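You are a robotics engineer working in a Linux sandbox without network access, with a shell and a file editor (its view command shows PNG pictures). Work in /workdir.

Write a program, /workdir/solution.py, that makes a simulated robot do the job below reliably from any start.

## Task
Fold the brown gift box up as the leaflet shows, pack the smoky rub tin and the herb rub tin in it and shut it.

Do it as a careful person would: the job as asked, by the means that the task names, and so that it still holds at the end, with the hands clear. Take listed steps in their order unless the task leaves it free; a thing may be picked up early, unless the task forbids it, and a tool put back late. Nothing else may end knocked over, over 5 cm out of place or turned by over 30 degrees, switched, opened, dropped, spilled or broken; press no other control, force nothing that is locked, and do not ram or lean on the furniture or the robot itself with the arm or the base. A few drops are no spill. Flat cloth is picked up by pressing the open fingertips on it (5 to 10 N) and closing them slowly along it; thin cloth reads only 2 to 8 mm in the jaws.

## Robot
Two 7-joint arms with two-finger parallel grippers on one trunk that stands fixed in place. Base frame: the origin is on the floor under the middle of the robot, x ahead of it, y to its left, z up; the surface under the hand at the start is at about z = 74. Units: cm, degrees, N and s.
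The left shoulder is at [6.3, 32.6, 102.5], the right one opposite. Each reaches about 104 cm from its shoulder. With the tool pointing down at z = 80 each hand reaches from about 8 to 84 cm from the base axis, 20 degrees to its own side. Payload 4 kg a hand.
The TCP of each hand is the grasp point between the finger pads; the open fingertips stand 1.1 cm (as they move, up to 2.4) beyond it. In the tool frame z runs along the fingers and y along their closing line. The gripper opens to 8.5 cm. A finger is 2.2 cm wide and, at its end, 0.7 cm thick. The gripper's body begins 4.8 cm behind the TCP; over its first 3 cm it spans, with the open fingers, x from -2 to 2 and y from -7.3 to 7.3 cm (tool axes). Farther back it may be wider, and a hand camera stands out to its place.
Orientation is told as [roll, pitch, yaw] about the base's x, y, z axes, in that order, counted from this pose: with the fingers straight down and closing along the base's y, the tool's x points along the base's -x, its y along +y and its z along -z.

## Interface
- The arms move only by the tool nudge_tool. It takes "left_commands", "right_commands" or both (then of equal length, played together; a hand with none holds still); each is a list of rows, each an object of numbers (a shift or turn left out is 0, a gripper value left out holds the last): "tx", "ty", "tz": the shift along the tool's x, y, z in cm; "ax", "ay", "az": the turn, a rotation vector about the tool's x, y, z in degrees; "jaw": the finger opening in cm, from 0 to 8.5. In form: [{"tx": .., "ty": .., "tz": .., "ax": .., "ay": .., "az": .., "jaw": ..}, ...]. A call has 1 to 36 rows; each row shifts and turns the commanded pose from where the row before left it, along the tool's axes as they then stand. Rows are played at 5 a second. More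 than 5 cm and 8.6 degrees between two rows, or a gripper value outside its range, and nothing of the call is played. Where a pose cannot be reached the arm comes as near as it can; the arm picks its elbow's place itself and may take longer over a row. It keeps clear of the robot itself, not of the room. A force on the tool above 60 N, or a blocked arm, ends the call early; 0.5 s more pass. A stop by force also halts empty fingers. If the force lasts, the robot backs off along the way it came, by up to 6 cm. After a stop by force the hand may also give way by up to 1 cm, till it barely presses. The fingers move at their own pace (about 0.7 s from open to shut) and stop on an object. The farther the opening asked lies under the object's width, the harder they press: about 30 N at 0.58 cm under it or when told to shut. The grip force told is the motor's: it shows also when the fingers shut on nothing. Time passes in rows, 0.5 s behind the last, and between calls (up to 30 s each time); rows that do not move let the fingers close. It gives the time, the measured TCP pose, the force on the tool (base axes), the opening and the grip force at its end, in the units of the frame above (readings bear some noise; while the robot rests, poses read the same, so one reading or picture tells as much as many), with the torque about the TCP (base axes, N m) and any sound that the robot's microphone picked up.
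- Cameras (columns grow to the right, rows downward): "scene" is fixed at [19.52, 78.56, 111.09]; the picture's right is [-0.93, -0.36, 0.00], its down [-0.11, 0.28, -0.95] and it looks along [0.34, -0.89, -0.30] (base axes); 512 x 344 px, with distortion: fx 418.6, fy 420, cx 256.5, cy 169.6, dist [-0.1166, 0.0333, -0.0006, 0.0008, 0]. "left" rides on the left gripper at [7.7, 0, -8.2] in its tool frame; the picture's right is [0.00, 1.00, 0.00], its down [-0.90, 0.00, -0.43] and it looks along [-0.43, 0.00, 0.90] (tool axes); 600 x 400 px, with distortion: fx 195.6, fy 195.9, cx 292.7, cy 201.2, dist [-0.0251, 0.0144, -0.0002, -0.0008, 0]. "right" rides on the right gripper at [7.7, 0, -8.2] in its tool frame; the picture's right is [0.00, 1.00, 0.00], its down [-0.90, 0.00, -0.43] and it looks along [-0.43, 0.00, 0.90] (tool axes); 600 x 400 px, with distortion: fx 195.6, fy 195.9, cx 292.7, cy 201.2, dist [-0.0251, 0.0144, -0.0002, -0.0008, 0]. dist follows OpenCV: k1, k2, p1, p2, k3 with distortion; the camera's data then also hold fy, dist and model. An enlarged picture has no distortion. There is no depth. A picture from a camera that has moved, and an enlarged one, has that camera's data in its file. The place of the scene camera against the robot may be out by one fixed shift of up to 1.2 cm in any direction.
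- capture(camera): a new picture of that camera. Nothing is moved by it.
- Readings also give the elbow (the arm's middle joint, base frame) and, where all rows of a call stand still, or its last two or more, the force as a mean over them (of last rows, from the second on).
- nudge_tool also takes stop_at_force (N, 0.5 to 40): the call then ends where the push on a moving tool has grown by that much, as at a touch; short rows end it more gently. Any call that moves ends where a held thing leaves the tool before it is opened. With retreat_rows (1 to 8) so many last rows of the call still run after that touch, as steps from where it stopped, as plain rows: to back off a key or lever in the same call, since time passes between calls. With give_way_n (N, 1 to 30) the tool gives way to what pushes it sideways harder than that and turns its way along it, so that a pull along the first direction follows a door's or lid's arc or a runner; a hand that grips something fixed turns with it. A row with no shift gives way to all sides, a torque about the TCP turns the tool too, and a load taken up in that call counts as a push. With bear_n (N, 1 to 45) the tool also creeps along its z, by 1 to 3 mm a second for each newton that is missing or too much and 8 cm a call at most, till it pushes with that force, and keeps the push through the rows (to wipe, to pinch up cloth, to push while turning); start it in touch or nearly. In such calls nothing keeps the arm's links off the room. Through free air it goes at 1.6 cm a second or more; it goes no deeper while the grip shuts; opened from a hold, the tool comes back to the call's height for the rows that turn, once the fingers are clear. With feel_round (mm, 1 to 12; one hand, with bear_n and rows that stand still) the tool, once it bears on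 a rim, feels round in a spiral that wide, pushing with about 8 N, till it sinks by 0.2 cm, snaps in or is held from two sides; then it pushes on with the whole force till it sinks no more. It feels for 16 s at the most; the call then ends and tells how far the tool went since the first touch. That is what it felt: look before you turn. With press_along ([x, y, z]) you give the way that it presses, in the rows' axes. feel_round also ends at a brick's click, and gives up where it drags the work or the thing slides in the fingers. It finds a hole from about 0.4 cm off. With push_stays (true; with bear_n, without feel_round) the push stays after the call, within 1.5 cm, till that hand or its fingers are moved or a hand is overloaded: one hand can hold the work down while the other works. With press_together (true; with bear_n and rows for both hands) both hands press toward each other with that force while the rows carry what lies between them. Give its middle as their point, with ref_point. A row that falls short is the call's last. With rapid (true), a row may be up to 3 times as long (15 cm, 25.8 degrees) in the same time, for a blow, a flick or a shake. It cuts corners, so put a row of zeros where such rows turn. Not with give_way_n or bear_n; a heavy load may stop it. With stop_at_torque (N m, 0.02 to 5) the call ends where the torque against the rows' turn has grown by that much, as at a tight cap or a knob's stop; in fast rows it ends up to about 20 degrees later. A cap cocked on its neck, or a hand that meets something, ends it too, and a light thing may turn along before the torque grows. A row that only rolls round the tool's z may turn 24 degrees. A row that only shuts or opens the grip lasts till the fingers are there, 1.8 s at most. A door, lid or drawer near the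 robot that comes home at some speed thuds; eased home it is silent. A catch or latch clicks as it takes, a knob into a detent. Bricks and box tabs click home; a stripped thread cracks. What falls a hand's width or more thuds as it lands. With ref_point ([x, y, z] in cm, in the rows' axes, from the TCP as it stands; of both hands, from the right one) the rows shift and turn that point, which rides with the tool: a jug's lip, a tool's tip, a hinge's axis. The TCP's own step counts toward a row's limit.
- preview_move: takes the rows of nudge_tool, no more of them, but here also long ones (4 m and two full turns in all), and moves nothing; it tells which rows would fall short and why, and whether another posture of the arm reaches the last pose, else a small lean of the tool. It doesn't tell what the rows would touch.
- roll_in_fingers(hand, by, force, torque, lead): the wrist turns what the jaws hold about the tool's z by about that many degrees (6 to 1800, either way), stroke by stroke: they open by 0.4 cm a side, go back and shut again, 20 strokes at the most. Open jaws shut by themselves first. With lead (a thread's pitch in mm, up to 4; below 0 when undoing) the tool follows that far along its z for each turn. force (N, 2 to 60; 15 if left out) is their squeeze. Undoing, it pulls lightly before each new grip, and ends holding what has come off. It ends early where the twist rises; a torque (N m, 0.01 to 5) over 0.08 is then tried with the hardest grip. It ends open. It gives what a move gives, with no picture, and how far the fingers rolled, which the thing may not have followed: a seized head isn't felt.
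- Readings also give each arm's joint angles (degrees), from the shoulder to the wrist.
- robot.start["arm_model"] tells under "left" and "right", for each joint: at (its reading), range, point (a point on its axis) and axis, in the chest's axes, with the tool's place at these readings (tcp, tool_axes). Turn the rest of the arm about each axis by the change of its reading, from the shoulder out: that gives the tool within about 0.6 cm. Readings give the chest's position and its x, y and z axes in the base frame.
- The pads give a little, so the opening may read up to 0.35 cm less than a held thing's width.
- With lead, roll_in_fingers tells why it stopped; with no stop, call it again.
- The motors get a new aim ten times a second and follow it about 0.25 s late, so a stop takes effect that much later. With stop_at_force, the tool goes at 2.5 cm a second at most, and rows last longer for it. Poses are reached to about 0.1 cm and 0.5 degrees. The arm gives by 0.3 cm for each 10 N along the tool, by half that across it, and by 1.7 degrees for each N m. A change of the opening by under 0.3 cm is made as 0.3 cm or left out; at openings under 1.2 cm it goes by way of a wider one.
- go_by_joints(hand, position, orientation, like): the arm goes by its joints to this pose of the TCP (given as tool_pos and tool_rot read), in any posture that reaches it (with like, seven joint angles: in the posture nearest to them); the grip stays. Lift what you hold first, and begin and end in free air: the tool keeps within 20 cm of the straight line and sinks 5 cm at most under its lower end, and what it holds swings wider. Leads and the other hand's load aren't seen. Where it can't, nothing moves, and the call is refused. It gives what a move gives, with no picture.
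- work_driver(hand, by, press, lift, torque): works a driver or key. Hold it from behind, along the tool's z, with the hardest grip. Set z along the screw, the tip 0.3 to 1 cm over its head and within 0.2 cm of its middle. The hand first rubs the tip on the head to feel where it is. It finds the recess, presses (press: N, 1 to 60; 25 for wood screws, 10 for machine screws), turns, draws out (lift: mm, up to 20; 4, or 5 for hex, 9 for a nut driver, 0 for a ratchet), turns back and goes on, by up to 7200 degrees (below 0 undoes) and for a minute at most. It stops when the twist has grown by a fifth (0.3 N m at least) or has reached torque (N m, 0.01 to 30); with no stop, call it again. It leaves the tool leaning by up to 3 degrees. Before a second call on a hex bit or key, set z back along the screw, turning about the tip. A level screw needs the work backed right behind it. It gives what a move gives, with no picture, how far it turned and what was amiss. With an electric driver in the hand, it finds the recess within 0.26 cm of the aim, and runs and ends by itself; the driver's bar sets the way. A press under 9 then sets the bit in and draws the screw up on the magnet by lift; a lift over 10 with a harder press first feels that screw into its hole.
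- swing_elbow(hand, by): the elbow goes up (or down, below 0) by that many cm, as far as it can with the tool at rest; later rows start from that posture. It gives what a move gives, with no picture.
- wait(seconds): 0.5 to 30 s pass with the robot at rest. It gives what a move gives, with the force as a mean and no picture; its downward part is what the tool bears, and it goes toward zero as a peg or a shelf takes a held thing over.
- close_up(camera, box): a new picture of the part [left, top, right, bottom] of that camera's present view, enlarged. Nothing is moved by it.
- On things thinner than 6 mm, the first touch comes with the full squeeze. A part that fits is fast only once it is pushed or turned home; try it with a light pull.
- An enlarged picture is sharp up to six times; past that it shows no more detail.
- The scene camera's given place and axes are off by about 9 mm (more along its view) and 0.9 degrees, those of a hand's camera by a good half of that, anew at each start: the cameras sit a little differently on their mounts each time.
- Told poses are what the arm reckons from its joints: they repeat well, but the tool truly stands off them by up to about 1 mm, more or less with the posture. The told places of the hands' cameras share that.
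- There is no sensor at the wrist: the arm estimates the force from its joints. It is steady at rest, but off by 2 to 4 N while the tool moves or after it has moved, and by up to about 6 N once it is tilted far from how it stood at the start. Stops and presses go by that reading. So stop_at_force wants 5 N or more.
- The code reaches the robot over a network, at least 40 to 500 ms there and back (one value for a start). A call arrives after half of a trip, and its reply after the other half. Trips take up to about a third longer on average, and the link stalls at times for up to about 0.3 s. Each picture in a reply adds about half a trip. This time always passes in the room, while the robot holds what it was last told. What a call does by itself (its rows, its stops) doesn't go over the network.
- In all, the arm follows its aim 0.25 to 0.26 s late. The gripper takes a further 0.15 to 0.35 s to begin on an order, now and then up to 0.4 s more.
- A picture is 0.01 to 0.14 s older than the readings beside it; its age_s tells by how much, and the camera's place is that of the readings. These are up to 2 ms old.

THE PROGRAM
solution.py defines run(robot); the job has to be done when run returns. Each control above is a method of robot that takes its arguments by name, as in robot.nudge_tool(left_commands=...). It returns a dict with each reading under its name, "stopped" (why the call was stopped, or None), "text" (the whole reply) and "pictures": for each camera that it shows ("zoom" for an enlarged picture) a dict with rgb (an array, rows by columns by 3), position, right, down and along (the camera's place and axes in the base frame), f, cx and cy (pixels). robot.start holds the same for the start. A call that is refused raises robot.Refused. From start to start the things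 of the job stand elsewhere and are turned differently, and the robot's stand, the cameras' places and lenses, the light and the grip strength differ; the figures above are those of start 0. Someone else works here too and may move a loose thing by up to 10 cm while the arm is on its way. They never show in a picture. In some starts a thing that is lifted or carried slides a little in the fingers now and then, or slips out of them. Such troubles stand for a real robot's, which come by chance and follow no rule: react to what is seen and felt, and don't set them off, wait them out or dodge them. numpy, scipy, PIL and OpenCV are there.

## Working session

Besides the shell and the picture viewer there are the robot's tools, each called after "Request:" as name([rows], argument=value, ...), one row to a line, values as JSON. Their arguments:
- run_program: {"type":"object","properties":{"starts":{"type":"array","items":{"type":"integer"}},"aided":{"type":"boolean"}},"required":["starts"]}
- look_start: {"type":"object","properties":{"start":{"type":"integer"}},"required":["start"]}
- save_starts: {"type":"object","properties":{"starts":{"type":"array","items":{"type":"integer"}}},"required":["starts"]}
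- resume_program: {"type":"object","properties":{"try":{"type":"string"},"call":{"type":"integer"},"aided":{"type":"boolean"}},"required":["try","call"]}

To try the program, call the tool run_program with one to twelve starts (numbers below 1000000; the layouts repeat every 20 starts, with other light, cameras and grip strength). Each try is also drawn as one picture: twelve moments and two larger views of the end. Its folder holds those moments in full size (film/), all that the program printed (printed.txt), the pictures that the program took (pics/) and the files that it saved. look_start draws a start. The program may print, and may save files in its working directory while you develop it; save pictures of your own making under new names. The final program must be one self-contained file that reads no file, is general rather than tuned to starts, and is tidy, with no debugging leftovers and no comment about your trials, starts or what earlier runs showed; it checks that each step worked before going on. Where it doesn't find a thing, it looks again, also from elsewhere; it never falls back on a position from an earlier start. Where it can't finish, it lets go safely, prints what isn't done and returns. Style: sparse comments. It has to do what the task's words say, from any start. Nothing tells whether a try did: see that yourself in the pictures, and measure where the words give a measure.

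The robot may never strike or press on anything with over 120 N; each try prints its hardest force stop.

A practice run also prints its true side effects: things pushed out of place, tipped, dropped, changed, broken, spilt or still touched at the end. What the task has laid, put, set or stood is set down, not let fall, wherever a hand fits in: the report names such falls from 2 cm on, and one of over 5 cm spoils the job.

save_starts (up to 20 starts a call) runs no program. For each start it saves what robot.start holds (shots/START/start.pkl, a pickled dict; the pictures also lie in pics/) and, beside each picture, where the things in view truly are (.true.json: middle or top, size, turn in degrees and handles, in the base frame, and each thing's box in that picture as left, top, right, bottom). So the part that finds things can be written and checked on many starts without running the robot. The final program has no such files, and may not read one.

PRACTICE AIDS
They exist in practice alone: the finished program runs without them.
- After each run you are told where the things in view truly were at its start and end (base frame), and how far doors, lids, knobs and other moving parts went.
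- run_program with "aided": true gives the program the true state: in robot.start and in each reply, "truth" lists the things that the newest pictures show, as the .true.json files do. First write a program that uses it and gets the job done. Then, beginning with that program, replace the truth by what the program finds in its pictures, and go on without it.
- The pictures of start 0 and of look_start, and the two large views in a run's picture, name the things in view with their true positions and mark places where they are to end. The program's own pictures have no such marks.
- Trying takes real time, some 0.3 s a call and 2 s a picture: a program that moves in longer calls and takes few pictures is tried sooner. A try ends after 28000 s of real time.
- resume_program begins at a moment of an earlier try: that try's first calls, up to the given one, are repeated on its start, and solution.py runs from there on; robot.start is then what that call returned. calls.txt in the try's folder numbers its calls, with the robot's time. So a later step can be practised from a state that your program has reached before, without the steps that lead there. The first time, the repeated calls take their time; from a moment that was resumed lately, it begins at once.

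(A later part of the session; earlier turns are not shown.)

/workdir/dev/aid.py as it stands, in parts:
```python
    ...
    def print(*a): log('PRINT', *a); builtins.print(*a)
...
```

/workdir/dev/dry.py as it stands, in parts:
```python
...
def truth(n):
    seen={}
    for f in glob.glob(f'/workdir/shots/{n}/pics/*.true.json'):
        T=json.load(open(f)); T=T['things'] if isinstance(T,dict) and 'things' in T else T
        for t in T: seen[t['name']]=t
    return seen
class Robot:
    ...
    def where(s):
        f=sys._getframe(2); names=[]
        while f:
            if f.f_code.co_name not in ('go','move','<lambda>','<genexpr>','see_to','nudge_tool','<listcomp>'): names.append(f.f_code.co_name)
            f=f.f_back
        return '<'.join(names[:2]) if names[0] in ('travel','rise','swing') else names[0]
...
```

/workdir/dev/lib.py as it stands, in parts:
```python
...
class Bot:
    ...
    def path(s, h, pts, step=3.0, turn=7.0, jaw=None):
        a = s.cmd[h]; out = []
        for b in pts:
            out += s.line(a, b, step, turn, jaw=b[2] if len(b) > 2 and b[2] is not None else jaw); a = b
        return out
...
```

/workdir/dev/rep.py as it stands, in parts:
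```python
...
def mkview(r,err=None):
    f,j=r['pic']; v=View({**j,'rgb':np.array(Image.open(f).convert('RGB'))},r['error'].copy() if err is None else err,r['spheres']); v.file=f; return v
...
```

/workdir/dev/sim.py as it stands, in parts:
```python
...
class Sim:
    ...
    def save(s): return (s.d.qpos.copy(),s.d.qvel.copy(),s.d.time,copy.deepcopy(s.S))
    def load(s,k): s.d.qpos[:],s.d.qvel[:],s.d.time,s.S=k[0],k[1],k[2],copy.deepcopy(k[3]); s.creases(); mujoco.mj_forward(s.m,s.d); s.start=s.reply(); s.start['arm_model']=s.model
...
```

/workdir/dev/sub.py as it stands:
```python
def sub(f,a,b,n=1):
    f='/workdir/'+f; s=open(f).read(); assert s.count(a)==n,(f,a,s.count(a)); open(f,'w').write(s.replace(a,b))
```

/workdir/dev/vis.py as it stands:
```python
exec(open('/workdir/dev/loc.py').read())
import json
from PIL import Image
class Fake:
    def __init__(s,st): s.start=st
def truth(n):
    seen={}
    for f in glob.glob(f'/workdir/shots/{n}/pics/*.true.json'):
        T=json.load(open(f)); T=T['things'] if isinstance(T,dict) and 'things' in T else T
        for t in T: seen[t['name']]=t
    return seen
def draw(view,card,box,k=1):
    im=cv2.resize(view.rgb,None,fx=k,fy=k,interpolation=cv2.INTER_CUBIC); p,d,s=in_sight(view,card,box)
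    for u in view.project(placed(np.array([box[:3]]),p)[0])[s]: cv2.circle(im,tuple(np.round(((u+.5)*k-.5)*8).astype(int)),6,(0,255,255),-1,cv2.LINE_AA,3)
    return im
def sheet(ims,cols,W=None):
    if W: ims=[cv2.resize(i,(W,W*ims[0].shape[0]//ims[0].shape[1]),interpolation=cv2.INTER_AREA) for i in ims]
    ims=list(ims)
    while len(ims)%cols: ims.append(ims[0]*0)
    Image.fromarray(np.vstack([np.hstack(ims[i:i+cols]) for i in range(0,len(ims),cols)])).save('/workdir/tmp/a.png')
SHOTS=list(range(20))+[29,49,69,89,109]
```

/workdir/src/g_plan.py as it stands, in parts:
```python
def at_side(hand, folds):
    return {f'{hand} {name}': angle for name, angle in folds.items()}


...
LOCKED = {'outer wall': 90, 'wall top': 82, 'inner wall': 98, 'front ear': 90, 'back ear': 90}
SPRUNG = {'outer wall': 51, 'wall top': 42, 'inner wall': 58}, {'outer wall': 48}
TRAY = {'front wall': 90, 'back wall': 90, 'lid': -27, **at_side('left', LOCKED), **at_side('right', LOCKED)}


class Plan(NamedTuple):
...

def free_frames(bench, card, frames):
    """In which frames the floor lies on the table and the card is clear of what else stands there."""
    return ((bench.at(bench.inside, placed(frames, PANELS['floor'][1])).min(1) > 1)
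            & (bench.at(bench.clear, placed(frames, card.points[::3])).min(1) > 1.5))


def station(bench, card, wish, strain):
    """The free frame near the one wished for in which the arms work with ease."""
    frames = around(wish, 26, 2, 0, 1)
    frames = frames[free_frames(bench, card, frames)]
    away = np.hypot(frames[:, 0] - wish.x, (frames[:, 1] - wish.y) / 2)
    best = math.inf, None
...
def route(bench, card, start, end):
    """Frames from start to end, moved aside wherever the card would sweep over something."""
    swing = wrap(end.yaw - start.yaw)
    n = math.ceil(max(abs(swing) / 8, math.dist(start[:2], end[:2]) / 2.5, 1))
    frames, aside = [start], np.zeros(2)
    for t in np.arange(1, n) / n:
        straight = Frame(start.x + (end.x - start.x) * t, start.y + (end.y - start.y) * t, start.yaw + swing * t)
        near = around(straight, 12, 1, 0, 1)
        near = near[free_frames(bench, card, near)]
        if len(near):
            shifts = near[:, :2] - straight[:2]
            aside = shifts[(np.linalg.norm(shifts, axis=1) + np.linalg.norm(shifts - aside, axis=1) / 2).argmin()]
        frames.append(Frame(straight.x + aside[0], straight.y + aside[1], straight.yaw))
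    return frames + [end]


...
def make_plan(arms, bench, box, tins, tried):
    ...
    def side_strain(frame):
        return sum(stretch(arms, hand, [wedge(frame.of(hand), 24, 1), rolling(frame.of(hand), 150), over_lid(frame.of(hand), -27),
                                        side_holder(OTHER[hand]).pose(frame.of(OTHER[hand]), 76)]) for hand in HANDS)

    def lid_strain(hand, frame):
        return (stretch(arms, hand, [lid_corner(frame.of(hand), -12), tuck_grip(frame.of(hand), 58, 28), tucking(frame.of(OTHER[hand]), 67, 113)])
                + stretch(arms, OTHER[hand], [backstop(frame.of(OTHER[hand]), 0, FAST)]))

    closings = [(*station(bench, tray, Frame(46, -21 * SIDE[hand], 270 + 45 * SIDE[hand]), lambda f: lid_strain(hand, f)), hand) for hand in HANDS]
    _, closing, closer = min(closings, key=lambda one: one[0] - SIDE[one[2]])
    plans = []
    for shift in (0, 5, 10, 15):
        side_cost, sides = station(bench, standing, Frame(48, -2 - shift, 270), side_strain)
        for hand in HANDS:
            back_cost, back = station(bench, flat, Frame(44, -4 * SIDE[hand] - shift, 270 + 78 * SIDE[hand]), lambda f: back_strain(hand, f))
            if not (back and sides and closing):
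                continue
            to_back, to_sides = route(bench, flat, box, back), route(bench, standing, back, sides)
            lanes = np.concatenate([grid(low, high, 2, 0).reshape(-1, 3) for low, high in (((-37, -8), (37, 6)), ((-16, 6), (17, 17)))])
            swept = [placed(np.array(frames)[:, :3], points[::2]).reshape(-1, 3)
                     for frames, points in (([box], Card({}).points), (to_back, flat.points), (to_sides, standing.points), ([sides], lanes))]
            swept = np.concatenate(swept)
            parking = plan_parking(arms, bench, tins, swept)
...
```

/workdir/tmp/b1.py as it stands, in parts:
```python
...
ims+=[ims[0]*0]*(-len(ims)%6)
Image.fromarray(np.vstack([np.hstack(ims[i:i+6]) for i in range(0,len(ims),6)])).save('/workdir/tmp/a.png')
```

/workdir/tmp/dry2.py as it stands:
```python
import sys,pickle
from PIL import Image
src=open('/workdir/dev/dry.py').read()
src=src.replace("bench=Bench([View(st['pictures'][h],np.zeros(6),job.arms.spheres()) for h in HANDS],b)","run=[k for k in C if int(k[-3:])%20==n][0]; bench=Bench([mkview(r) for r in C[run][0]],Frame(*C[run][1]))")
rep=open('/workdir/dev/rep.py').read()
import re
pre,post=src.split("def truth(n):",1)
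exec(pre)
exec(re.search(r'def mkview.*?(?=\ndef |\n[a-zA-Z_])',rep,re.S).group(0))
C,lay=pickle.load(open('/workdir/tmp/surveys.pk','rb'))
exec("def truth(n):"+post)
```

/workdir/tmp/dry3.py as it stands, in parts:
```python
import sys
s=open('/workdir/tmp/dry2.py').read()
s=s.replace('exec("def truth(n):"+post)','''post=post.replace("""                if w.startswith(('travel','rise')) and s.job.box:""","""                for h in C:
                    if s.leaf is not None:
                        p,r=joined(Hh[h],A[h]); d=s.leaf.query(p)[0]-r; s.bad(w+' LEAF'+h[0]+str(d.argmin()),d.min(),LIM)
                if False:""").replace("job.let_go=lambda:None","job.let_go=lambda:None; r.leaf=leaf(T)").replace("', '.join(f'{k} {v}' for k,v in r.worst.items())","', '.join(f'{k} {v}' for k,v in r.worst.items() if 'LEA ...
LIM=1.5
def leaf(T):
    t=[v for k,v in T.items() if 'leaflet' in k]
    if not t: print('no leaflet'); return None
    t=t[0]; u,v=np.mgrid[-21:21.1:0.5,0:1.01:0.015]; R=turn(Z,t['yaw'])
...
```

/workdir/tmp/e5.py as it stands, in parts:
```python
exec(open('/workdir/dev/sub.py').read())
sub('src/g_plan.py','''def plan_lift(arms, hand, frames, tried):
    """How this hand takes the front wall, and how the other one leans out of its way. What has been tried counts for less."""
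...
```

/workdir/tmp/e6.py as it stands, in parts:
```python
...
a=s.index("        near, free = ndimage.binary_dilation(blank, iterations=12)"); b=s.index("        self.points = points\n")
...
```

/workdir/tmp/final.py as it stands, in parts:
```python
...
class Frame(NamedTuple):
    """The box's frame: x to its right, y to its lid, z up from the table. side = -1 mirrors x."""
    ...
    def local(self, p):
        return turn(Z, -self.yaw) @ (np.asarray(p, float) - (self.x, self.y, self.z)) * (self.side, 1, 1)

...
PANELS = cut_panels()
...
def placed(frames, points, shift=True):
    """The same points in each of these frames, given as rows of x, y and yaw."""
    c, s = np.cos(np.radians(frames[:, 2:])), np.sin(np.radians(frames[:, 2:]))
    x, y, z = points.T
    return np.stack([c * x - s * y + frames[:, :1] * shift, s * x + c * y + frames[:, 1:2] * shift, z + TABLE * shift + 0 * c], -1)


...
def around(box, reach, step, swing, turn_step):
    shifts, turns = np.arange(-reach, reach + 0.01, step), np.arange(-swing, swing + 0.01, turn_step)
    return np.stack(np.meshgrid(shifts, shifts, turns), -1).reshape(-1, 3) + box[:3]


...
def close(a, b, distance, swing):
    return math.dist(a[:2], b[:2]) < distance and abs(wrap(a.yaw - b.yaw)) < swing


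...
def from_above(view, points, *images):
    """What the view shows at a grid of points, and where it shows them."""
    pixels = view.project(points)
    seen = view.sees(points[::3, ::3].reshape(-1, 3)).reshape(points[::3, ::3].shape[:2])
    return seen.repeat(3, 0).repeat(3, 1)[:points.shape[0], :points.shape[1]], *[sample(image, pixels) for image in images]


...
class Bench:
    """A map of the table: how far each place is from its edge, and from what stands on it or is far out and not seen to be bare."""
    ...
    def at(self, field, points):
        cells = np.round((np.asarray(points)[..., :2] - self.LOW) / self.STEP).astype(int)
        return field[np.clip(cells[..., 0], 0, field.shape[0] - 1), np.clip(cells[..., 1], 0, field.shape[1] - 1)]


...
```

```bash
cd /workdir && grep -il leaflet runs/*/* 2>/dev/null | grep -v solution.py | head -20; cat dev/aid.py; head -30 runs/040_start173/log.txt | cut -c1-260; cat dev/rep.py | head -40; cat tmp/b3.py
```

```text
runs/035_start114/rec.pk
runs/036_start104/rec.pk
runs/036_start114/rec.pk
runs/036_start119/rec.pk
runs/038_start120/rec.pk
runs/038_start125/rec.pk
runs/038_start132/rec.pk
runs/038_start135/rec.pk
runs/039_start140/rec.pk
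runs/039_start145/rec.pk
runs/039_start147/rec.pk
runs/039_start154/rec.pk
runs/040_start164/rec.pk
runs/040_start166/rec.pk
runs/040_start168/rec.pk
runs/040_start170/rec.pk
runs/040_start171/rec.pk
runs/040_start172/rec.pk
runs/040_start173/rec.pk
runs/042_start185/log.txt

# ---------------- dev helpers
import builtins, time as _time
_log = None
def log(*a):
    global _log
    if LOCAL: builtins.print(*a); return
    if _log is None: _log = open('log.txt', 'w')
    builtins.print(*a, file=_log); _log.flush()
LOCAL = globals().get('LOCAL', False)
TRUTH = {}
def _take(rep):
    for t in rep.get('truth', []): TRUTH[t['name'].replace('brown gift box ', '')] = t
_note = Arms.note
def _note2(self, reply):
    _note(self, reply); _take(reply)
    if not LOCAL and 'click' in reply['text']: log('  TEXT', [l for l in reply['text'].split('\n') if 'click' in l])
    if reply['stopped']: log('  STOP', reply['stopped'][:90])
    if not LOCAL:
        for k in reply:
            if k not in self.robot.start and k != 'truth' and 'stop' not in k and 'joints allow' not in k and 'mean force' not in k: log('  KEY', k, reply[k])
Arms.note = _note2
def true_frame():
    b = TRUTH['brown gift box']; return Frame(b['centre'][0], b['centre'][1], b['yaw'])
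_shown = {}
def _new(key, v, tol):
    if key in _shown and np.abs(np.subtract(v, _shown[key])).max() < tol: return False
    _shown[key] = v; return True
def angles(full=False):
    if 'brown gift box' not in TRUTH: return ''
    b = TRUTH['brown gift box']
    if full: _shown.clear()
    for n, t in TRUTH.items():
        if 'now' in t: _shown.setdefault(n, 0)
    out = [f"{''.join(w[0] for w in n.split()).upper()}={t['now']:.0f}" for n, t in TRUTH.items() if 'now' in t and _new(n, t['now'], 1.8)]
    if _new('box', [*b['centre'], b['yaw'] / 5, b['tilt'] / 5], 0.25): out.append(f"box({b['centre'][0]:.1f},{b['centre'][1]:.1f},{b['centre'][2] - 74.15:.1f}) {b['yaw']:.0f} t{b['tilt']}")
    return ' '.join(out)
def say(arms, tag, *views, **kw):
    L = arms.reading
    if not LOCAL: _take(arms.robot.start) if not TRUTH else 0
    out = []
    for h in HANDS:
        e = np.linalg.norm(arms.measured(h, arms.aim[h].jaw).tip - arms.aim[h].tip); F = arms.force(h); q = np.array(L[h + '_joint angles']); lim = arms.linkage[h].limits
        s = [f"F{','.join(str(round(v)) for v in F)}"] * bool(_new(h + 'F', F, 5)) + [f'w{arms.width(h):.2f}'] * bool(not (LOCAL and arms.aim[h].jaw == 0 and arms.reading[h + '_grasp_force'] < 29) and _new(h + 'w', arms.width(h), .1)) + [f'e{e:.1f}'] * bool(e > .6)
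        s += [f'q{j + 1}={q[j]:.0f}' for j in range(7) if min(q[j] - lim[j, 0], lim[j, 1] - q[j]) < 10] + [f'q{np.round(q).astype(int)}'] * JOINTS
        if s: out.append(h[0].upper() + ':' + ' '.join(s))
    if 'bear' in tag or 'fold_back' in tag: out.append(str([np.round(true_frame().local(arms.measured(h).tip), 2).tolist() + [round(arms.force(h)[2])] for h in HANDS if arms.aim[h].tip[2] > TABLE + 6]))
    log(f"{''.join(w[:4] for w in tag.rstrip('0123456789').split('_')) + tag[len(tag.rstrip('0123456789')):]} {L['t']:.0f}s", angles(), *out, arms.heard, *(['|', arms.robot.hits()] if LOCAL else []))
    arms.heard = arms.heard if 'lock' in tag else ''
    if LOCAL:
        if views and SNAP: arms.robot.snap(tag, views, **kw)
    elif views and PICS: zoom(arms, kw.get('at', (0, 0, 4)), kw.get('half', 13))
JOINTS = False; SNAP = True; PICS = True
def zoom(arms, at, half, cam='scene'):
    c = arms.robot.start['pictures'].get(cam) if cam == 'scene' else None
    if c is None:
        c = arms.robot.capture(camera=cam)['pictures'][cam]
        if cam == 'scene': arms.robot.start['pictures'][cam] = c
    d = true_frame().point(at) - c['position']; z = d @ c['along']
    u = c['cx'] + c['f'] * (d @ c['right']) / z; v = c['cy'] + c['f'] * (d @ c['down']) / z; k = c['f'] * half / z
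    H, W = c['rgb'].shape[:2]
    _take(arms.robot.close_up(camera=cam, box=[max(0, u - k * 1.5), max(0, v - k), min(W, u + k * 1.5), min(H, v + k)]))

import sys as _sys
VIEW = {}
QUIET = ('travel', 'rise', 'swing', 'move_tin', 'pick_tin')
_move = Arms.move
def _move2(self, paths, **k):
    f = _sys._getframe(1)
    if f.f_code.co_name == 'go': f = f.f_back
    name = f.f_code.co_name; n = _move2.count[name] = _move2.count.get(name, 0) + 1 if _move2.last == name else 1
    if name not in QUIET: _move2.last = name
    try: return _move(self, paths, **k)
    finally:
        if not LOCAL:
            with open('aims.txt', 'a') as out: out.write(repr((self.reading['t'], {h: [np.round(self.aim[h].tip, 4).tolist(), np.round(self.aim[h].R, 6).tolist(), float(self.aim[h].jaw)] for h in HANDS})) + '\n')
        if name not in QUIET:
            tag = f'{name}{n}'; v = VIEW.get(tag) or VIEW.get(name) or ((), {})
            say(self, tag, *v[0], **v[1])
_move2.count = {}; _move2.last = None
Arms.move = _move2
def tin_at(n): return np.array(TRUTH[n + ' rub tin']['centre'])
import pickle as _pickle
def true_folds(): return {n.replace('tuck flap', 'tuck').replace('lid wing', 'wing'): t['now'] for n, t in TRUTH.items() if 'now' in t}
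def short(n): return ''.join(w[0] for w in n.split()).upper()
def record(kind, **data):
    if not LOCAL:
        with open('rec.pk', 'ab') as out: _pickle.dump((kind, data), out)
def key(views): return [tuple(np.round(v.told_place, 2)) for v in views]
OVERRIDE = False
_view = Eyes.view
def _view2(self, hand, reply=None):
    reply = reply or self.arms.robot.capture(camera=hand); _take(reply); v = _view(self, hand, reply)
    record('view', key=key([v])[0], hand=hand, spheres=v.spheres, t=self.arms.reading['t'], truth=dict(TRUTH), error=v.error.copy(), fresh=[t['name'] for t in reply.get('truth', [])])
    return v
Eyes.view = _view2
def state(job):
    p = job.plan
    return dict(t=job.arms.reading['t'], box=tuple(job.box), folds=job.folds, tins=job.tins, locked=job.locked, errors=job.eyes.errors,
                plan=p and (tuple(p.handle), p.bearing, p.camera, tuple(p.back), tuple(p.sides), tuple(p.closing), p.closer, p.swept[::7].astype(np.float16)),
                bench=(job.bench.inside.astype(np.float16), job.bench.clear.astype(np.float16)), aim={h: tuple(job.arms.aim[h]) for h in HANDS})
def compare(job, tag, names=()):
    if 'brown gift box' not in TRUTH: return log(tag, f"{job.arms.reading['t']:.0f}s", np.round(job.box[:3], 1), *[f'{short(n)}={job.folds[n]:.0f}' for n in names])
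    T, F = true_frame(), true_folds(); d = T.local(job.box.point((0, 0, 0)))
    wrong = [n for n in F if abs(job.folds.get(n, 0) - F[n]) > 7]
    bad = max(abs(d[0]), abs(d[1])) > 0.35 or abs(wrap(job.box.yaw - T.yaw)) > 2 or any(n in names for n in wrong)
    log(f"== {tag} {job.arms.reading['t']:.0f}s err {d[0]:.2f} {d[1]:.2f} {wrap(job.box.yaw - T.yaw):.1f}", *[f'{short(n)}={job.folds.get(n, 0):.0f}/{F[n]:.0f}' for n in wrong], 'BAD' * bool(bad))
    if OVERRIDE and bad: job.box = T; job.folds = {**job.folds, **F}
_look = Job.look
def _look2(self, *outcomes):
    expected = outcomes[0] if outcomes else {}
    try: _look(self, *outcomes)
    except Failed:
        if not OVERRIDE: raise
        log('LOOK FAILED'); self.box = true_frame(); self.folds = {**self.folds, **true_folds()}
    compare(self, f'look q{_locate2.q:.2f} {_locate2.t:.0f}cpu', expected); record('state', **state(self))
Job.look = _look2
_locate = locate
def _locate2(views, box, before, expected):
    t = _time.process_time(); out = _locate(views, box, before, expected); _locate2.q, _locate2.t = out[2], _time.process_time() - t
    record('locate', views=key(views), box=tuple(box), before=dict(before), expected=list(expected), out=(tuple(out[0]), dict(out[1]), out[2]))
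    return out
_locate2.q = _locate2.t = 0
locate = _locate2
_survey = Job.survey
def _survey2(self):
    _take(self.arms.robot.start); _survey(self); compare(self, f'survey {len(self.views)}'); log('   errors', *[np.round(e, 2) for e in self.eyes.errors.values()])
Job.survey = _survey2
_plan = make_plan
def make_plan(*a):
    p = _plan(*a); log('   plan', p.handle.hand, int(p.handle.camera[0]), p.bearing, p.camera, *[np.round(f[:3]).astype(int) for f in p[3:6]], p.closer); return p
_find = find_tin
def find_tin(views, name, *a):
    p = _find(views, name, *a)
    if name + ' rub tin' in TRUTH:
        d = None if p is None else np.round(p[:2] - tin_at(name)[:2], 1)
        if p is None or np.abs(d).max() > 0.25: log('   tin', name, len(views), d, np.round(tin_at(name), 1))
    return p
if not LOCAL:
    def print(*a): log('PRINT', *a); builtins.print(*a)
_run = run
def run(robot):
    try: _run(robot)
    except Exception:
        import traceback; log(traceback.format_exc())
    if TRUTH: log('END', angles(True))
def load_state(job, s):
    job.box, job.folds, job.tins, job.locked = Frame(*s['box']), dict(s['folds']), dict(s['tins']), set(s['locked'])
    for h in HANDS:
        job.eyes.errors[h][:] = s['errors'][h]; job.arms.aim[h] = job.arms.wanted[h] = Pose(*s['aim'][h])
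    p = s['plan']; job.plan = p and Plan(Handle(*p[0]), p[1], p[2], *[Frame(*f) for f in p[3:6]], p[6], p[7].astype(float))
    job.bench = Bench.__new__(Bench); job.bench.points = grid(Bench.LOW, Bench.HIGH, Bench.STEP, TABLE); job.bench.inside, job.bench.clear = (a.astype(float) for a in s['bench'])
def go_on(job):
    """Runs the steps from a loaded state on."""
    job.survey = lambda: None; seek = job.seek_tin; job.seek_tin = lambda *n: None
    if job.locked or job.folds.get('left front ear', 0) > 30:
        bring = job.bring; job.clear_table = lambda: None; job.bring = lambda g, s: bring(g, s) if g is job.plan.closing else None
    if job.folds.get('tuck', 0) > 30: job.packed = lambda n: True
    try:
        for part in job.steps():
            if 'front wall' in part: job.seek_tin = seek; job.views = job.views or [job.eyes.view(h) for h in HANDS]
    except Failed as e: log('NOT DONE', part, e)
    if TRUTH: log('END', angles(True))
_swing = Arms.swing
def _swing2(self, hand, pose, posture):
    q = np.round(self.reading[hand + '_joint angles']).astype(int); ok = _swing(self, hand, pose, posture)
    log('   swing', hand, ok, q, np.round(posture).astype(int), _sys._getframe(2).f_code.co_name); return ok
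Arms.swing = _swing2
_check = Job.check_place
def _check2(self):
    seen = []; view = self.eyes.view
    self.eyes.view = lambda h: (seen.append(view(h)), seen[-1])[1]
    try: _check(self)
    except Failed:
        log('CHECK FAILED')
        if not OVERRIDE or not close(true_frame(), self.box, 0.8, 3): raise
    finally:
        self.eyes.view = view
        if not LOCAL:
            card = Card(self.folds); near = best_frame(seen, card, self.box); record('check', views=key(seen), box=tuple(self.box), folds=dict(self.folds))
            log(f'   check {match(seen, card, near):.2f} {math.dist(near[:2], self.box[:2]):.1f} {wrap(near.yaw - self.box.yaw):.0f}')
Job.check_place = _check2
_wait = Arms.wait
def _wait2(self, s): _wait(self, s); say(self, 'wait')
Arms.wait = _wait2
== survey 6 24s err 0.05 -0.10 -0.3 
   errors [-0.11  0.22 -0.25  0.28  0.19 -0.01] [ 0.52  0.08  0.29 -0.36 -0.22 -0.02]
   tin herb 6 [-0.1  0.6] [ 29.2 -41.2  75.2]
   plan left 1 15 1 [ 44   4 192] [ 48  -2 270] [ 46 -15 315] right
   tin herb 6 [-0.1  0.6] [ 29.2 -41.2  75.2]
   tin herb 6 [-0.1  0.6] [ 29.2 -41.2  75.2]
taketin1 42s box(37.8,0.3,-0.1) -161 t0 L:F0,-1,1 w8.05 R:F-1,-3,1 w8.51 
taketin2 44s  L:w5.08 
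settin1 48s  
settin2 50s  L:w8.05 
settin3 51s  
== look q0.69 0cpu 58s err 0.08 -0.09 -0.3 
   tin herb 2 [-0.2  1. ] [ 29.2 -41.2  75.2]
   tin herb 2 [-0.2  1. ] [ 29.2 -41.2  75.2]
taketin1 67s  R:w8.00 
taketin2 69s  R:w5.08 
settin1 73s  
settin2 74s  R:w8.07 
settin3 76s  
== look q0.68 0cpu 81s err 0.09 -0.10 -0.4 
   tin herb 2 None [ 35.  -44.2  75.2]
   check 0.59 0.0 0
liftfronwall1 96s  L:w4.05 R:F-6,-8,41 w0.00 e1.5 
liftfronwall2 99s  L:F-6,19,10 w4.39 e1.2 R:e1.5 
liftfronwall3 104s FW=8 L:F1,0,4 w4.07 R:e1.5 
liftfronwall4 108s FW=61 L:F-4,6,5 R:e1.5 
liftfronwall5 110s FW=80 R:e1.5 
liftfronwall6 112s FW=84 L:F-4,-2,5 w0.32 R:e1.5 
liftfronwall7 114s  R:F2,-2,0 
carr1 121s FW=70 box(44.2,3.8,0.0) -169 t0 
"""Replays recorded looks."""
exec(open('/workdir/dev/vis.py').read())
from resume import recs
def load(run):
    d=f'/workdir/runs/{run}'; P={}
    for f in sorted(glob.glob(d+'/pics/*_left.json')+glob.glob(d+'/pics/*_right.json')):
        j=json.load(open(f)); P.setdefault(tuple(np.round(j['position'],2)),[]).append((f[:-5]+'.png',j))
    V={}; out=[]; used={}
    for k,r in recs(d+'/rec.pk'):
        if k=='view':
            key_=min(P,key=lambda q:math.dist(q,r['key'])); i=used[key_]=used.get(key_,-1)+1
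            r['pic']=P[key_][min(i,len(P[key_])-1)]; V[r['key']]=r
        if k=='locate': r['vs']=[V[q] for q in r['views']]; r['truth']=r['vs'][-1]['truth']; r['t']=r['vs'][-1]['t']
        out.append((k,r))
    return out
def mkview(r,err=None):
    f,j=r['pic']; v=View({**j,'rgb':np.array(Image.open(f).convert('RGB'))},r['error'].copy() if err is None else err,r['spheres']); v.file=f; return v
def tr(r):
    TRUTH.clear(); TRUTH.update(r['truth']); return true_frame(),true_folds()
def crop(view,card,box,k=3,half=(110,80),at=(0,3,4)):
    im=draw(view,card,box,k); u=view.project(box.point(at)[None])[0]; x=int(np.clip(u[0]-half[0],0,600-2*half[0])); y=int(np.clip(u[1]-half[1],0,400-2*half[1]))
    return im[y*k:(y+2*half[1])*k,x*k:(x+2*half[0])*k]
exec(open('/workdir/dev/rep.py').read())
import pickle
from multiprocessing import Pool
C,lay=pickle.load(open('/workdir/tmp/surveys.pk','rb'))
class Rb: start=pickle.load(open('/workdir/shots/19/start.pkl','rb'))
def one(run):
    R,T=C[run]; V=[mkview(r) for r in R]; T=Frame(*T); b=Bench(V,T); tr(R[5]); tins={n:tin_at(n)+(0,0,1.2) for n in TINS}; arms=Arms(Rb); t=time.process_time()
    try: p=_plan(arms,b,T,tins,[])
    except Failed: return run+' FAILED'
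    pk=plan_parking(arms,b,tins,p.swept); n=int(run[-3:])%20; s=''
    if n in lay:
        L=Frame(*lay[n]['centre'][:2],lay[n]['yaw']); edge=np.array([L.point((x,-9.65,0)) for x in np.arange(-21,21.1,1)])
        pts=np.concatenate([placed(np.array([f[:3] for f in route(b,c,f0,f1)[1:]]),c.points).reshape(-1,3) for c,f0,f1 in ((Card({'front wall':70}),T,p.back),(Card(STANDING),p.back,p.sides))])
        q=np.array([L.local(x) for x in pts[::3]]); q=q[np.abs(q[:,0])<22]; s=f'gap {(-9.65-q[:,1]).min():.1f}'
    return ' '.join(map(str,[run[-3:],p.handle.hand[0],p.bearing,*[np.round(f[:2]).astype(int) for f in p[3:6]],p.closer[0],{k[0]:np.round(v[:2]).astype(int).tolist() for k,v in pk.items()},s,f'{time.process_time()-t:.0f}s']))
cv2.setNumThreads(1)
with Pool(2) as p: print(*p.map(one,sorted(C,key=lambda k:int(k[-3:])%20),1),sep='\n')
```

```bash
cd /workdir && sed -n 30,50p runs/040_start173/log.txt | cut -c1-200; python3 - <<'E'
import pickle
C,lay=pickle.load(open('/workdir/tmp/surveys.pk','rb'))
print(sorted(C)); 
for k in sorted(lay): print(k,lay[k]['centre'],lay[k]['yaw'])
E
OMP_NUM_THREADS=1 python3 tmp/b3.py
```

```text
carr1 121s FW=70 box(44.2,3.8,0.0) -169 t0 
over1 127s  
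drophand1 128s FW=65 L:w2.99 
drophand2 130s  L:F-2,-2,-3 
== look q0.66 1cpu 137s err 0.02 -0.10 -0.7 
   check 0.63 0.0 0
takehand1 150s  L:w4.00 
takehand2 152s FW=76 L:w0.28 
clamflatlid1 158s FW=37 box(44.1,4.0,5.6) -169 t8 R:w8.05 
clamflatlid2 160s  
clamflatlid3 162s FW=30 L=11 BW=4 box(44.1,3.8,4.9) -169 t1 R:w0.32 
clamflatlid4 164s FW=87 L=25 BW=14 box(44.1,4.2,0.6) -169 t7 L:F-1,6,3 R:F-3,-8,2 
foldbackwall1 168s LOW=2 FW=81 L=18 BW=71 box(44.2,4.1,0.0) -169 t0 [[3.05, 6.89, 13.66, 2]] 
foldbackwall2 171s LWT=2 TF=-3 LBE=-2 FW=60 L=-30 BW=128 L:F-1,1,1 R:F-5,-2,11 [[3.04, 0.47, 12.56, 11]] 
foldbackwall3 173s TF=-6 LBE=-12 L=-40 BW=143 RBE=-11 R:F-6,-2,26 w0.44 e1.5 [[3.01, -1.26, 11.38, 26]] 
beardown1 174s LBE=-22 L=-44 BW=147 RBE=-22 R:e1.7 [[3.0, -1.51, 11.03, 30]] 
beardown2 176s LBE=-31 L=-48 BW=150 RBE=-31 R:F-10,-1,32 e1.9 [[2.99, -1.54, 10.81, 32]] 
beardown3 177s LBE=-41 L=-51 BW=153 RBE=-41 R:e2.0 [[3.09, -1.6, 10.59, 32]] 
beardown4 178s TF=-4 LBE=-58 L=-58 BW=158 RBE=-58 R:e1.8 [[3.1, -1.49, 10.2, 30]] 
beardown5 179s LBE=-77 L=-65 BW=163 RBE=-77 R:w0.32 e1.7 [[3.08, -1.38, 9.78, 30]] 
beardown6 180s  R:e2.0 [[3.08, -1.44, 9.69, 33]] 
['038_start120', '038_start121', '038_start122', '038_start123', '038_start125', '038_start127', '038_start132', '038_start134', '038_start135', '038_start137', '038_start139', '038_start149', '039_start140', '039_start141', '039_start142', '039_start143', '039_start145', '039_start147', '039_start154', '039_start155', '040_start164', '040_start166', '040_start168', '040_start169', '040_start170', '040_start171', '040_start172', '040_start173', '040_start176', '040_start177', '040_start179']
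5 [78.6, -1.7, 87.3] -79.0
6 [77.5, -9.9, 87.3] -85.0
9 [85.0, -22.5, 87.3] -95
10 [77.9, -0.1, 87.3] -83.0
12 [81.0, 13.9, 87.3] -77.0
13 [71.7, -4.2, 87.3] -93.0
15 [88.2, 28.8, 87.3] -45.0
120 l 30 [44  4] [48 -2] [ 46 -21] r {'s': [59, 32], 'h': [59, -27]}  3s
140 l 30 [44  4] [48 -2] [ 46 -21] r {'s': [59, 32], 'h': [43, -44]}  3s
121 l 30 [46  6] [48 -2] [ 46 -21] r {'s': [59, 31], 'h': [59, -31]}  5s
141 l 30 [46  6] [48 -2] [ 46 -21] r {'s': [59, 31], 'h': [59, -32]}  5s
122 l 30 [42  2] [ 50 -12] [ 46 -21] r {'s': [35, 15], 'h': [57, -53]}  5s
142 l 30 [42  2] [ 50 -12] [ 46 -21] r {'s': [35, 15], 'h': [55, -54]}  5s
123 r -30 [44 -4] [48 -2] [ 46 -21] r {'s': [59, 25], 'h': [37, -43]}  3s
143 r -30 [44 -4] [48 -2] [ 46 -21] r {'s': [59, 25], 'h': [37, -43]}  4s
164 r -30 [44 -4] [48 -2] [ 46 -21] r {'s': [59, 32]}  3s
125 r -30 [44 -4] [48 -2] [ 46 -21] r {'s': [59, 27]} gap 4.6 3s
145 r -30 [44 -4] [48 -2] [ 46 -21] r {'s': [59, 27]} gap 4.6 2s
166 l 30 [44  4] [48 -2] [ 46 -21] r {'s': [33, 19], 'h': [36, -43]} gap 2.0 3s
127 l 30 [44  4] [48 -2] [ 46 -21] r {'s': [65, 21], 'h': [37, -43]}  3s
147 l 30 [44  4] [48 -2] [ 46 -21] r {'s': [67, 20], 'h': [37, -43]}  3s
168 r -15 [44 -4] [48 -2] [ 46 -21] r {'h': [33, -19]}  2s
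149 l 15 [44  4] [48 -2] [ 46 -21] r {'s': [33, 16]} gap 13.6 3s
169 l 15 [44  4] [48 -2] [ 46 -21] r {'s': [33, 16]} gap 13.6 3s
170 l 30 [44  4] [48 -2] [ 46 -21] r {'s': [59, 25], 'h': [37, -43]} gap 1.5 4s
171 l 30 [44  4] [48 -2] [ 46 -21] r {'s': [59, 25]}  2s
132 r -30 [ 44 -14] [ 50 -12] [ 46 -21] r {'h': [35, -44]} gap 4.5 4s
172 r -30 [ 44 -14] [ 50 -12] [ 46 -21] r {'h': [35, -44]} gap 5.4 4s
173 l 15 [40  4] [48 -2] [46 17] l {'s': [33, 17], 'h': [35, -44]} gap 1.6 2s
134 r -45 [44 -4] [48 -2] [46 21] l {'s': [59, 30], 'h': [33, -18]}  2s
154 r -45 [44 -4] [48 -2] [ 46 -21] r {'s': [59, 30], 'h': [33, -18]}  2s
135 l 30 [44  6] [48  2] [46 21] l {} gap 6.9 5s
155 l 30 [44  6] [48  2] [46 21] l {} gap 6.9 5s
176 l 60 [44  4] [48 -2] [ 46 -21] r {'s': [59, 26], 'h': [37, -43]}  4s
137 r -30 [44 -4] [48 -2] [ 46 -21] r {'s': [59, 32], 'h': [59, -27]}  3s
177 r -30 [44 -4] [48 -2] [ 46 -21] r {'s': [59, 32], 'h': [59, -27]}  3s
139 l 60 [44  4] [48 -2] [ 46 -21] r {'s': [33, 19], 'h': [35, -44]}  2s
179 l 60 [44  4] [48 -2] [ 46 -21] r {'s': [33, 19], 'h': [35, -44]}  2s
```

```bash
cd /workdir && cat > tmp/dry4.py <<'E'
import sys
s=open('/workdir/tmp/dry2.py').read()
s=s.replace('exec("def truth(n):"+post)','''post=post.replace("""                if w.startswith(('travel','rise')) and s.job.box:""","""                for h in C:
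                    if s.job.plan and close(s.job.box,s.job.plan.sides,1,1):
                        p,r=Hh[h]; p=np.array([s.job.box.local(x) for x in p]); e=p[:,1]+r*1.12-0.5*p[:,2]; i=e.argmax()
                        if e[i]>ZZ.get(w,(0,))[0]: ZZ[w]=(round(e[i],1),int(i),np.round(p[i],1).tolist())
                if False:""")
ZZ={}
exec("def truth(n):"+post)
for k,v in sorted(ZZ.items(),key=lambda o:-o[1][0])[:14]: print(k,v)''')
exec(s)
E
OMP_NUM_THREADS=1 python3 tmp/dry4.py 13; cat src/b_card.py
```

```text
13 809s sw9 ('l', [40, 4], [48, -2], [46, 17], 'l') rise<travel lq6 -3.7, travel<fold_tuck lq6 -4.2
fold_ear (np.float64(17.5), 5, [-20.0, 18.1, 6.5])
travel<fold_ear (np.float64(16.7), 5, [-27.1, 19.9, 11.7])
carry_by_lid (np.float64(12.3), 13, [-25.3, 21.1, 22.6])
fold_wing (np.float64(10.3), 5, [-21.9, 14.9, 14.5])
take_lid (np.float64(9.4), 7, [8.6, 15.9, 16.6])
travel<fold_wing (np.float64(9.3), 5, [-27.9, 15.6, 18.2])
travel<hold_lid (np.float64(8.0), 7, [13.1, 17.0, 21.5])
drop_lid (np.float64(7.4), 8, [9.9, 14.7, 18.2])
rise<travel (np.float64(5.2), 12, [-15.9, 16.7, 26.6])
press_handle (np.float64(3.8), 3, [16.7, 10.5, 23.7])
set_tin (np.float64(2.9), 6, [-0.7, 2.6, 2.1])
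raise_side (np.float64(1.4), 8, [-25.1, 3.1, 6.8])


# The blank, in its own frame.
HALF_DEPTH = 5.15
WALL, LID = 5.5, 9.95
EAR_X, SIDE_X, WING_X = 8.0, 8.32, 7.2
FRONT, BACK = -1, 1
TIN_RADIUS, TIN_HEIGHT = 2.55, 2.4


def cut_panels():
    """Each panel's parent and outline. An outline starts and ends at the ends of the panel's crease."""
    wide = lambda half: half + [(-x, y) for x, y in half[::-1]]
    deep = lambda half: half + [(x, -y) for x, y in half[::-1]]
    panels = {'floor': (None, wide([(SIDE_X, -HALF_DEPTH), (SIDE_X, HALF_DEPTH)])),
              'front wall': ('floor', wide([(8, -5.15), (8, -10.65), (1, -10.65), (0.7, -9.95), (0.01, -9.65)])),
              'back wall': ('floor', wide([(8, 5.15), (8, 10.65)])),
              'lid': ('back wall', wide([(7.2, 10.65), (7.2, 20.6)])),
              'tuck': ('lid', wide([(6.65, 20.6), (6.65, 23.2), (6.3, 24.4), (5.6, 25.1), (4.5, 25.4)]))}
    ear = [(8, 5.45), (12.25, 5.45), (12.65, 5.85), (12.65, 8.9), (10.15, 10.3), (8, 10.45)]
    wing = [(7.2, 10.95), (7.9, 11.05), (8.65, 11.4), (9.4, 12), (10.2, 12.85), (11, 13.95), (11.7, 15.15), (11.7, 18.45), (7.2, 20)]
    for hand in HANDS:
        for name, parent, outline in (('outer wall', 'floor', deep([(SIDE_X, 5.3), (13.83, 5.3)])),
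                                      ('wall top', f'{hand} outer wall', deep([(13.83, 4.93), (14.52, 4.93)])),
                                      ('inner wall', f'{hand} wall top', deep([(14.52, 4.9), (19.75, 4.65), (19.75, 1), (20.05, 1)])),
                                      ('front ear', 'front wall', [(x, -y) for x, y in ear]),
                                      ('back ear', 'back wall', ear), ('wing', 'lid', wing)):
            panels[f'{hand} {name}'] = parent, [(x * SIDE[hand], y) for x, y in outline]
    return {name: (parent, np.array([(x, y, CARD / 2) for x, y in outline])) for name, (parent, outline) in panels.items()}


PANELS = cut_panels()


def within(outline, points):
    """Which points lie within a flat outline."""
    a, b = outline[:, None], np.roll(outline, -1, 0)[:, None]
    x, y = points[:, 0], points[:, 1]
    spans = (a[..., 1] > y) != (b[..., 1] > y)
    crossing = a[..., 0] + (y - a[..., 1]) * (b[..., 0] - a[..., 0]) / (b[..., 1] - a[..., 1] + 1e-9)
    return (spans & (x < crossing)).sum(0) % 2 == 1


def edge_points(outline, spacing=0.5):
    """Points along an outline, with the way out of it."""
    points, outward = [], []
    winding = np.sign(np.cross(outline, np.roll(outline, -1, 0))[:, 2].sum())
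    for a, b in zip(outline, np.roll(outline, -1, 0)):
        n = round(np.linalg.norm(b - a) / spacing)
        points += [a + (b - a) * (i + 0.5) / n for i in range(n)]
        outward += [np.cross(unit(b - a), Z) * winding] * n
    return np.array(points), np.array(outward)


EDGES = {name: edge_points(outline) for name, (_, outline) in PANELS.items()}


class Card:
    """The blank with its creases folded by these angles, in the box's frame."""

    def __init__(self, folds):
        self.places = {'floor': (np.eye(3), np.zeros(3))}
        for name, (parent, outline) in list(PANELS.items())[1:]:
            axis, (R, t) = outline[-1] - outline[0], self.places[parent]
            M = turn(axis, folds.get(name, 0) * np.sign(np.cross(axis, outline.mean(0) - outline[0])[2]))
            self.places[name] = R @ M, t + R @ (outline[0] - M @ outline[0])
        parts = [(EDGES[name][0] @ R.T + t, EDGES[name][1] @ R.T, np.tile(R[:, 2], (len(EDGES[name][0]), 1))) for name, (R, t) in self.places.items()]
        self.points, self.outward, self.normals = joined(*parts)
        self.names = np.concatenate([[name] * len(EDGES[name][0]) for name in self.places])

    def edges(self, eye):
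        """The edges as they show from this point, their directions, and which of them are in sight."""
        toward = eye - self.points
        face = -np.sign((toward * self.normals).sum(1) * (toward * self.outward).sum(1))
        seen = np.ones(len(self.points), bool)
        for name, (R, t) in self.places.items():
            outline, others = PANELS[name][1], self.names != name
            beside, origin = (self.points + self.outward * 0.45 - t) @ R, (eye - t) @ R
            seen &= ~(others & (np.abs(beside[:, 2] - CARD / 2) < 0.15) & (np.abs(self.normals @ R[:, 2]) > 0.9) & within(outline, beside))
            own = (self.points + self.outward * 0.1 - t) @ R
            share = (own[:, 2] - CARD / 2) / (own[:, 2] - origin[2] + 1e-9)
            seen &= ~(others & (share > 0.002) & (share < 1) & within(outline, own + (origin - own) * share[:, None]))
        return self.points + self.normals * face[:, None] * CARD / 2, np.cross(self.normals, self.outward), seen
```

```bash
cd /workdir && cat dev/sub.py && python3 - <<'E'
import sys; sys.path.insert(0,'dev')
from sub import sub
f='src/g_plan.py'
sub(f,'''def free_frames(bench, card, frames):
    """In which frames the floor lies on the table and the card is clear of what else stands there."""
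    return ((bench.at(bench.inside, placed(frames, PANELS['floor'][1])).min(1) > 1)
            & (bench.at(bench.clear, placed(frames, card.points[::3])).min(1) > 1.5))


def station(bench, card, wish, strain):
    """The free frame near the one wished for in which the arms work with ease."""
    frames = around(wish, 26, 2, 0, 1)
    frames = frames[free_frames(bench, card, frames)]
''','''def free_frames(bench, points, frames):
    """In which frames the floor lies on the table and these points are clear of what else stands there."""
    return ((bench.at(bench.inside, placed(frames, PANELS['floor'][1])).min(1) > 1)
            & (bench.at(bench.clear, placed(frames, points[::3])).min(1) > 1.5))


def station(bench, points, wish, strain):
    """The free frame near the one wished for in which the arms work with ease."""
    frames = around(wish, 26, 2, 0, 1)
    frames = frames[free_frames(bench, points, frames)]
''')
sub(f,"near = near[free_frames(bench, card, near)]","near = near[free_frames(bench, card.points, near)]")
sub(f,"station(bench, tray, Frame(46","station(bench, tray.points, Frame(46")
sub(f,"station(bench, standing, Frame(48","station(bench, np.r_[standing.points, BEHIND_EARS], Frame(48")
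sub(f,"station(bench, flat, Frame(44","station(bench, flat.points, Frame(44")
sub(f,'''**at_side('right', LOCKED)}
''','''**at_side('right', LOCKED)}
BEHIND_EARS = np.linspace((-24, 16, 0), (24, 16, 0), 49)  # how far back the hands come
''')
E
OMP_NUM_THREADS=1 python3 tmp/b3.py
```

```text
def sub(f,a,b,n=1):
    f='/workdir/'+f; s=open(f).read(); assert s.count(a)==n,(f,a,s.count(a)); open(f,'w').write(s.replace(a,b))
120 l 30 [44  4] [48 -2] [ 46 -21] r {'s': [59, 32], 'h': [59, -27]}  2s
140 l 30 [44  4] [48 -2] [ 46 -21] r {'s': [59, 32], 'h': [43, -44]}  2s
121 l 30 [46  6] [48 -2] [ 46 -21] r {'s': [59, 31], 'h': [59, -31]}  4s
141 l 30 [46  6] [48 -2] [ 46 -21] r {'s': [59, 31], 'h': [59, -32]}  4s
122 l 30 [42  2] [ 50 -12] [ 46 -21] r {'s': [35, 15], 'h': [57, -53]}  4s
142 l 30 [42  2] [ 50 -12] [ 46 -21] r {'s': [35, 15], 'h': [55, -54]}  4s
123 r -30 [44 -4] [48 -2] [ 46 -21] r {'s': [59, 25], 'h': [37, -43]}  3s
143 r -30 [44 -4] [48 -2] [ 46 -21] r {'s': [59, 25], 'h': [37, -43]}  3s
164 r -30 [44 -4] [48 -2] [ 46 -21] r {'s': [59, 32]}  2s
125 r -30 [44 -4] [48 -2] [ 46 -21] r {'s': [59, 27]} gap 4.6 2s
145 r -30 [44 -4] [48 -2] [ 46 -21] r {'s': [59, 27]} gap 4.6 2s
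166 l 30 [44  4] [48 -2] [ 46 -21] r {'s': [33, 19], 'h': [36, -43]} gap 2.0 3s
127 l 30 [44  4] [48 -2] [ 46 -21] r {'s': [65, 21], 'h': [37, -43]}  3s
147 l 30 [44  4] [48 -2] [ 46 -21] r {'s': [67, 20], 'h': [37, -43]}  3s
168 r -15 [44 -4] [48  0] [ 46 -21] r {'h': [33, -19]}  3s
149 l 15 [44  4] [48 -2] [ 46 -21] r {'s': [33, 16]} gap 13.6 3s
169 l 15 [44  4] [48 -2] [ 46 -21] r {'s': [33, 16]} gap 13.6 3s
170 l 30 [44  4] [48 -2] [ 46 -21] r {'s': [59, 25], 'h': [37, -43]} gap 1.5 4s
171 l 30 [44  4] [48 -2] [ 46 -21] r {'s': [59, 25]}  2s
038_start132 FAILED
172 r -30 [ 44 -14] [50 -6] [ 46 -21] r {'s': [34, 21], 'h': [36, -44]} gap 5.4 4s
173 l 15 [40  1] [42 -5] [46 17] l {'s': [53, 22], 'h': [34, -47]} gap 2.2 3s
134 r -45 [44 -4] [48 12] [46 21] l {'s': [59, 35], 'h': [33, -18]}  2s
154 r -45 [44 -4] [48 -2] [ 46 -21] r {'s': [59, 30], 'h': [33, -18]}  2s
135 l 30 [44  6] [48  2] [46 21] l {} gap 6.9 6s
155 l 30 [44  6] [48  2] [46 21] l {} gap 6.9 6s
176 l 60 [44  4] [48 -2] [ 46 -21] r {'s': [59, 26], 'h': [37, -43]}  4s
137 r -30 [44 -4] [48 -2] [ 46 -21] r {'s': [59, 32], 'h': [59, -27]}  3s
177 r -30 [44 -4] [48 -2] [ 46 -21] r {'s': [59, 32], 'h': [59, -27]}  3s
139 l 60 [44  4] [48 -4] [ 46 -21] r {'s': [33, 19], 'h': [35, -44]}  2s
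179 l 60 [44  4] [50 -8] [ 46 -21] r {'s': [33, 19], 'h': [35, -44]}  2s
```

```bash
cd /workdir && cat > tmp/b4.py <<'E'
exec(open('/workdir/dev/rep.py').read())
import pickle
C,lay=pickle.load(open('/workdir/tmp/surveys.pk','rb'))
ims=[]
for n in sys.argv[1:]:
    run=[k for k in C if k.endswith(n)][0]
    R,T=C[run]; V=[mkview(r) for r in R]; T=Frame(*T); b=Bench(V,T)
    acc=[]; 
    for v in V:
        seen,rgb=from_above(v,b.points,v.rgb); acc.append(np.where(seen[...,None],rgb,np.nan))
    im=np.nan_to_num(np.nanmedian(acc,0)).astype(np.uint8)
    im=cv2.resize(im,None,fx=2,fy=2)
    for m,c in ((b.clear<=0,(255,0,0)),(b.inside>0,(0,255,0))):
        cs,_=cv2.findContours(cv2.resize(m.astype(np.uint8),None,fx=2,fy=2,interpolation=0),cv2.RETR_LIST,1); cv2.drawContours(im,cs,-1,c,1)
    for x in (48,64): im[(x-5)*4,::4]=255
    im[::4,80*4]=255
    im=np.ascontiguousarray(im[::-1,::-1]); cv2.putText(im,n,(5,20),0,0.7,(255,255,0),2); ims.append(im)
Image.fromarray(np.vstack([np.hstack(ims[i:i+2]) for i in range(0,len(ims),2)])).save('/workdir/tmp/a.png')
E
OMP_NUM_THREADS=1 python3 tmp/b4.py 132 134 179 173 2>&1 | grep -v Warn
```

```text
  im=np.nan_to_num(np.nanmedian(acc,0)).astype(np.uint8)
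```

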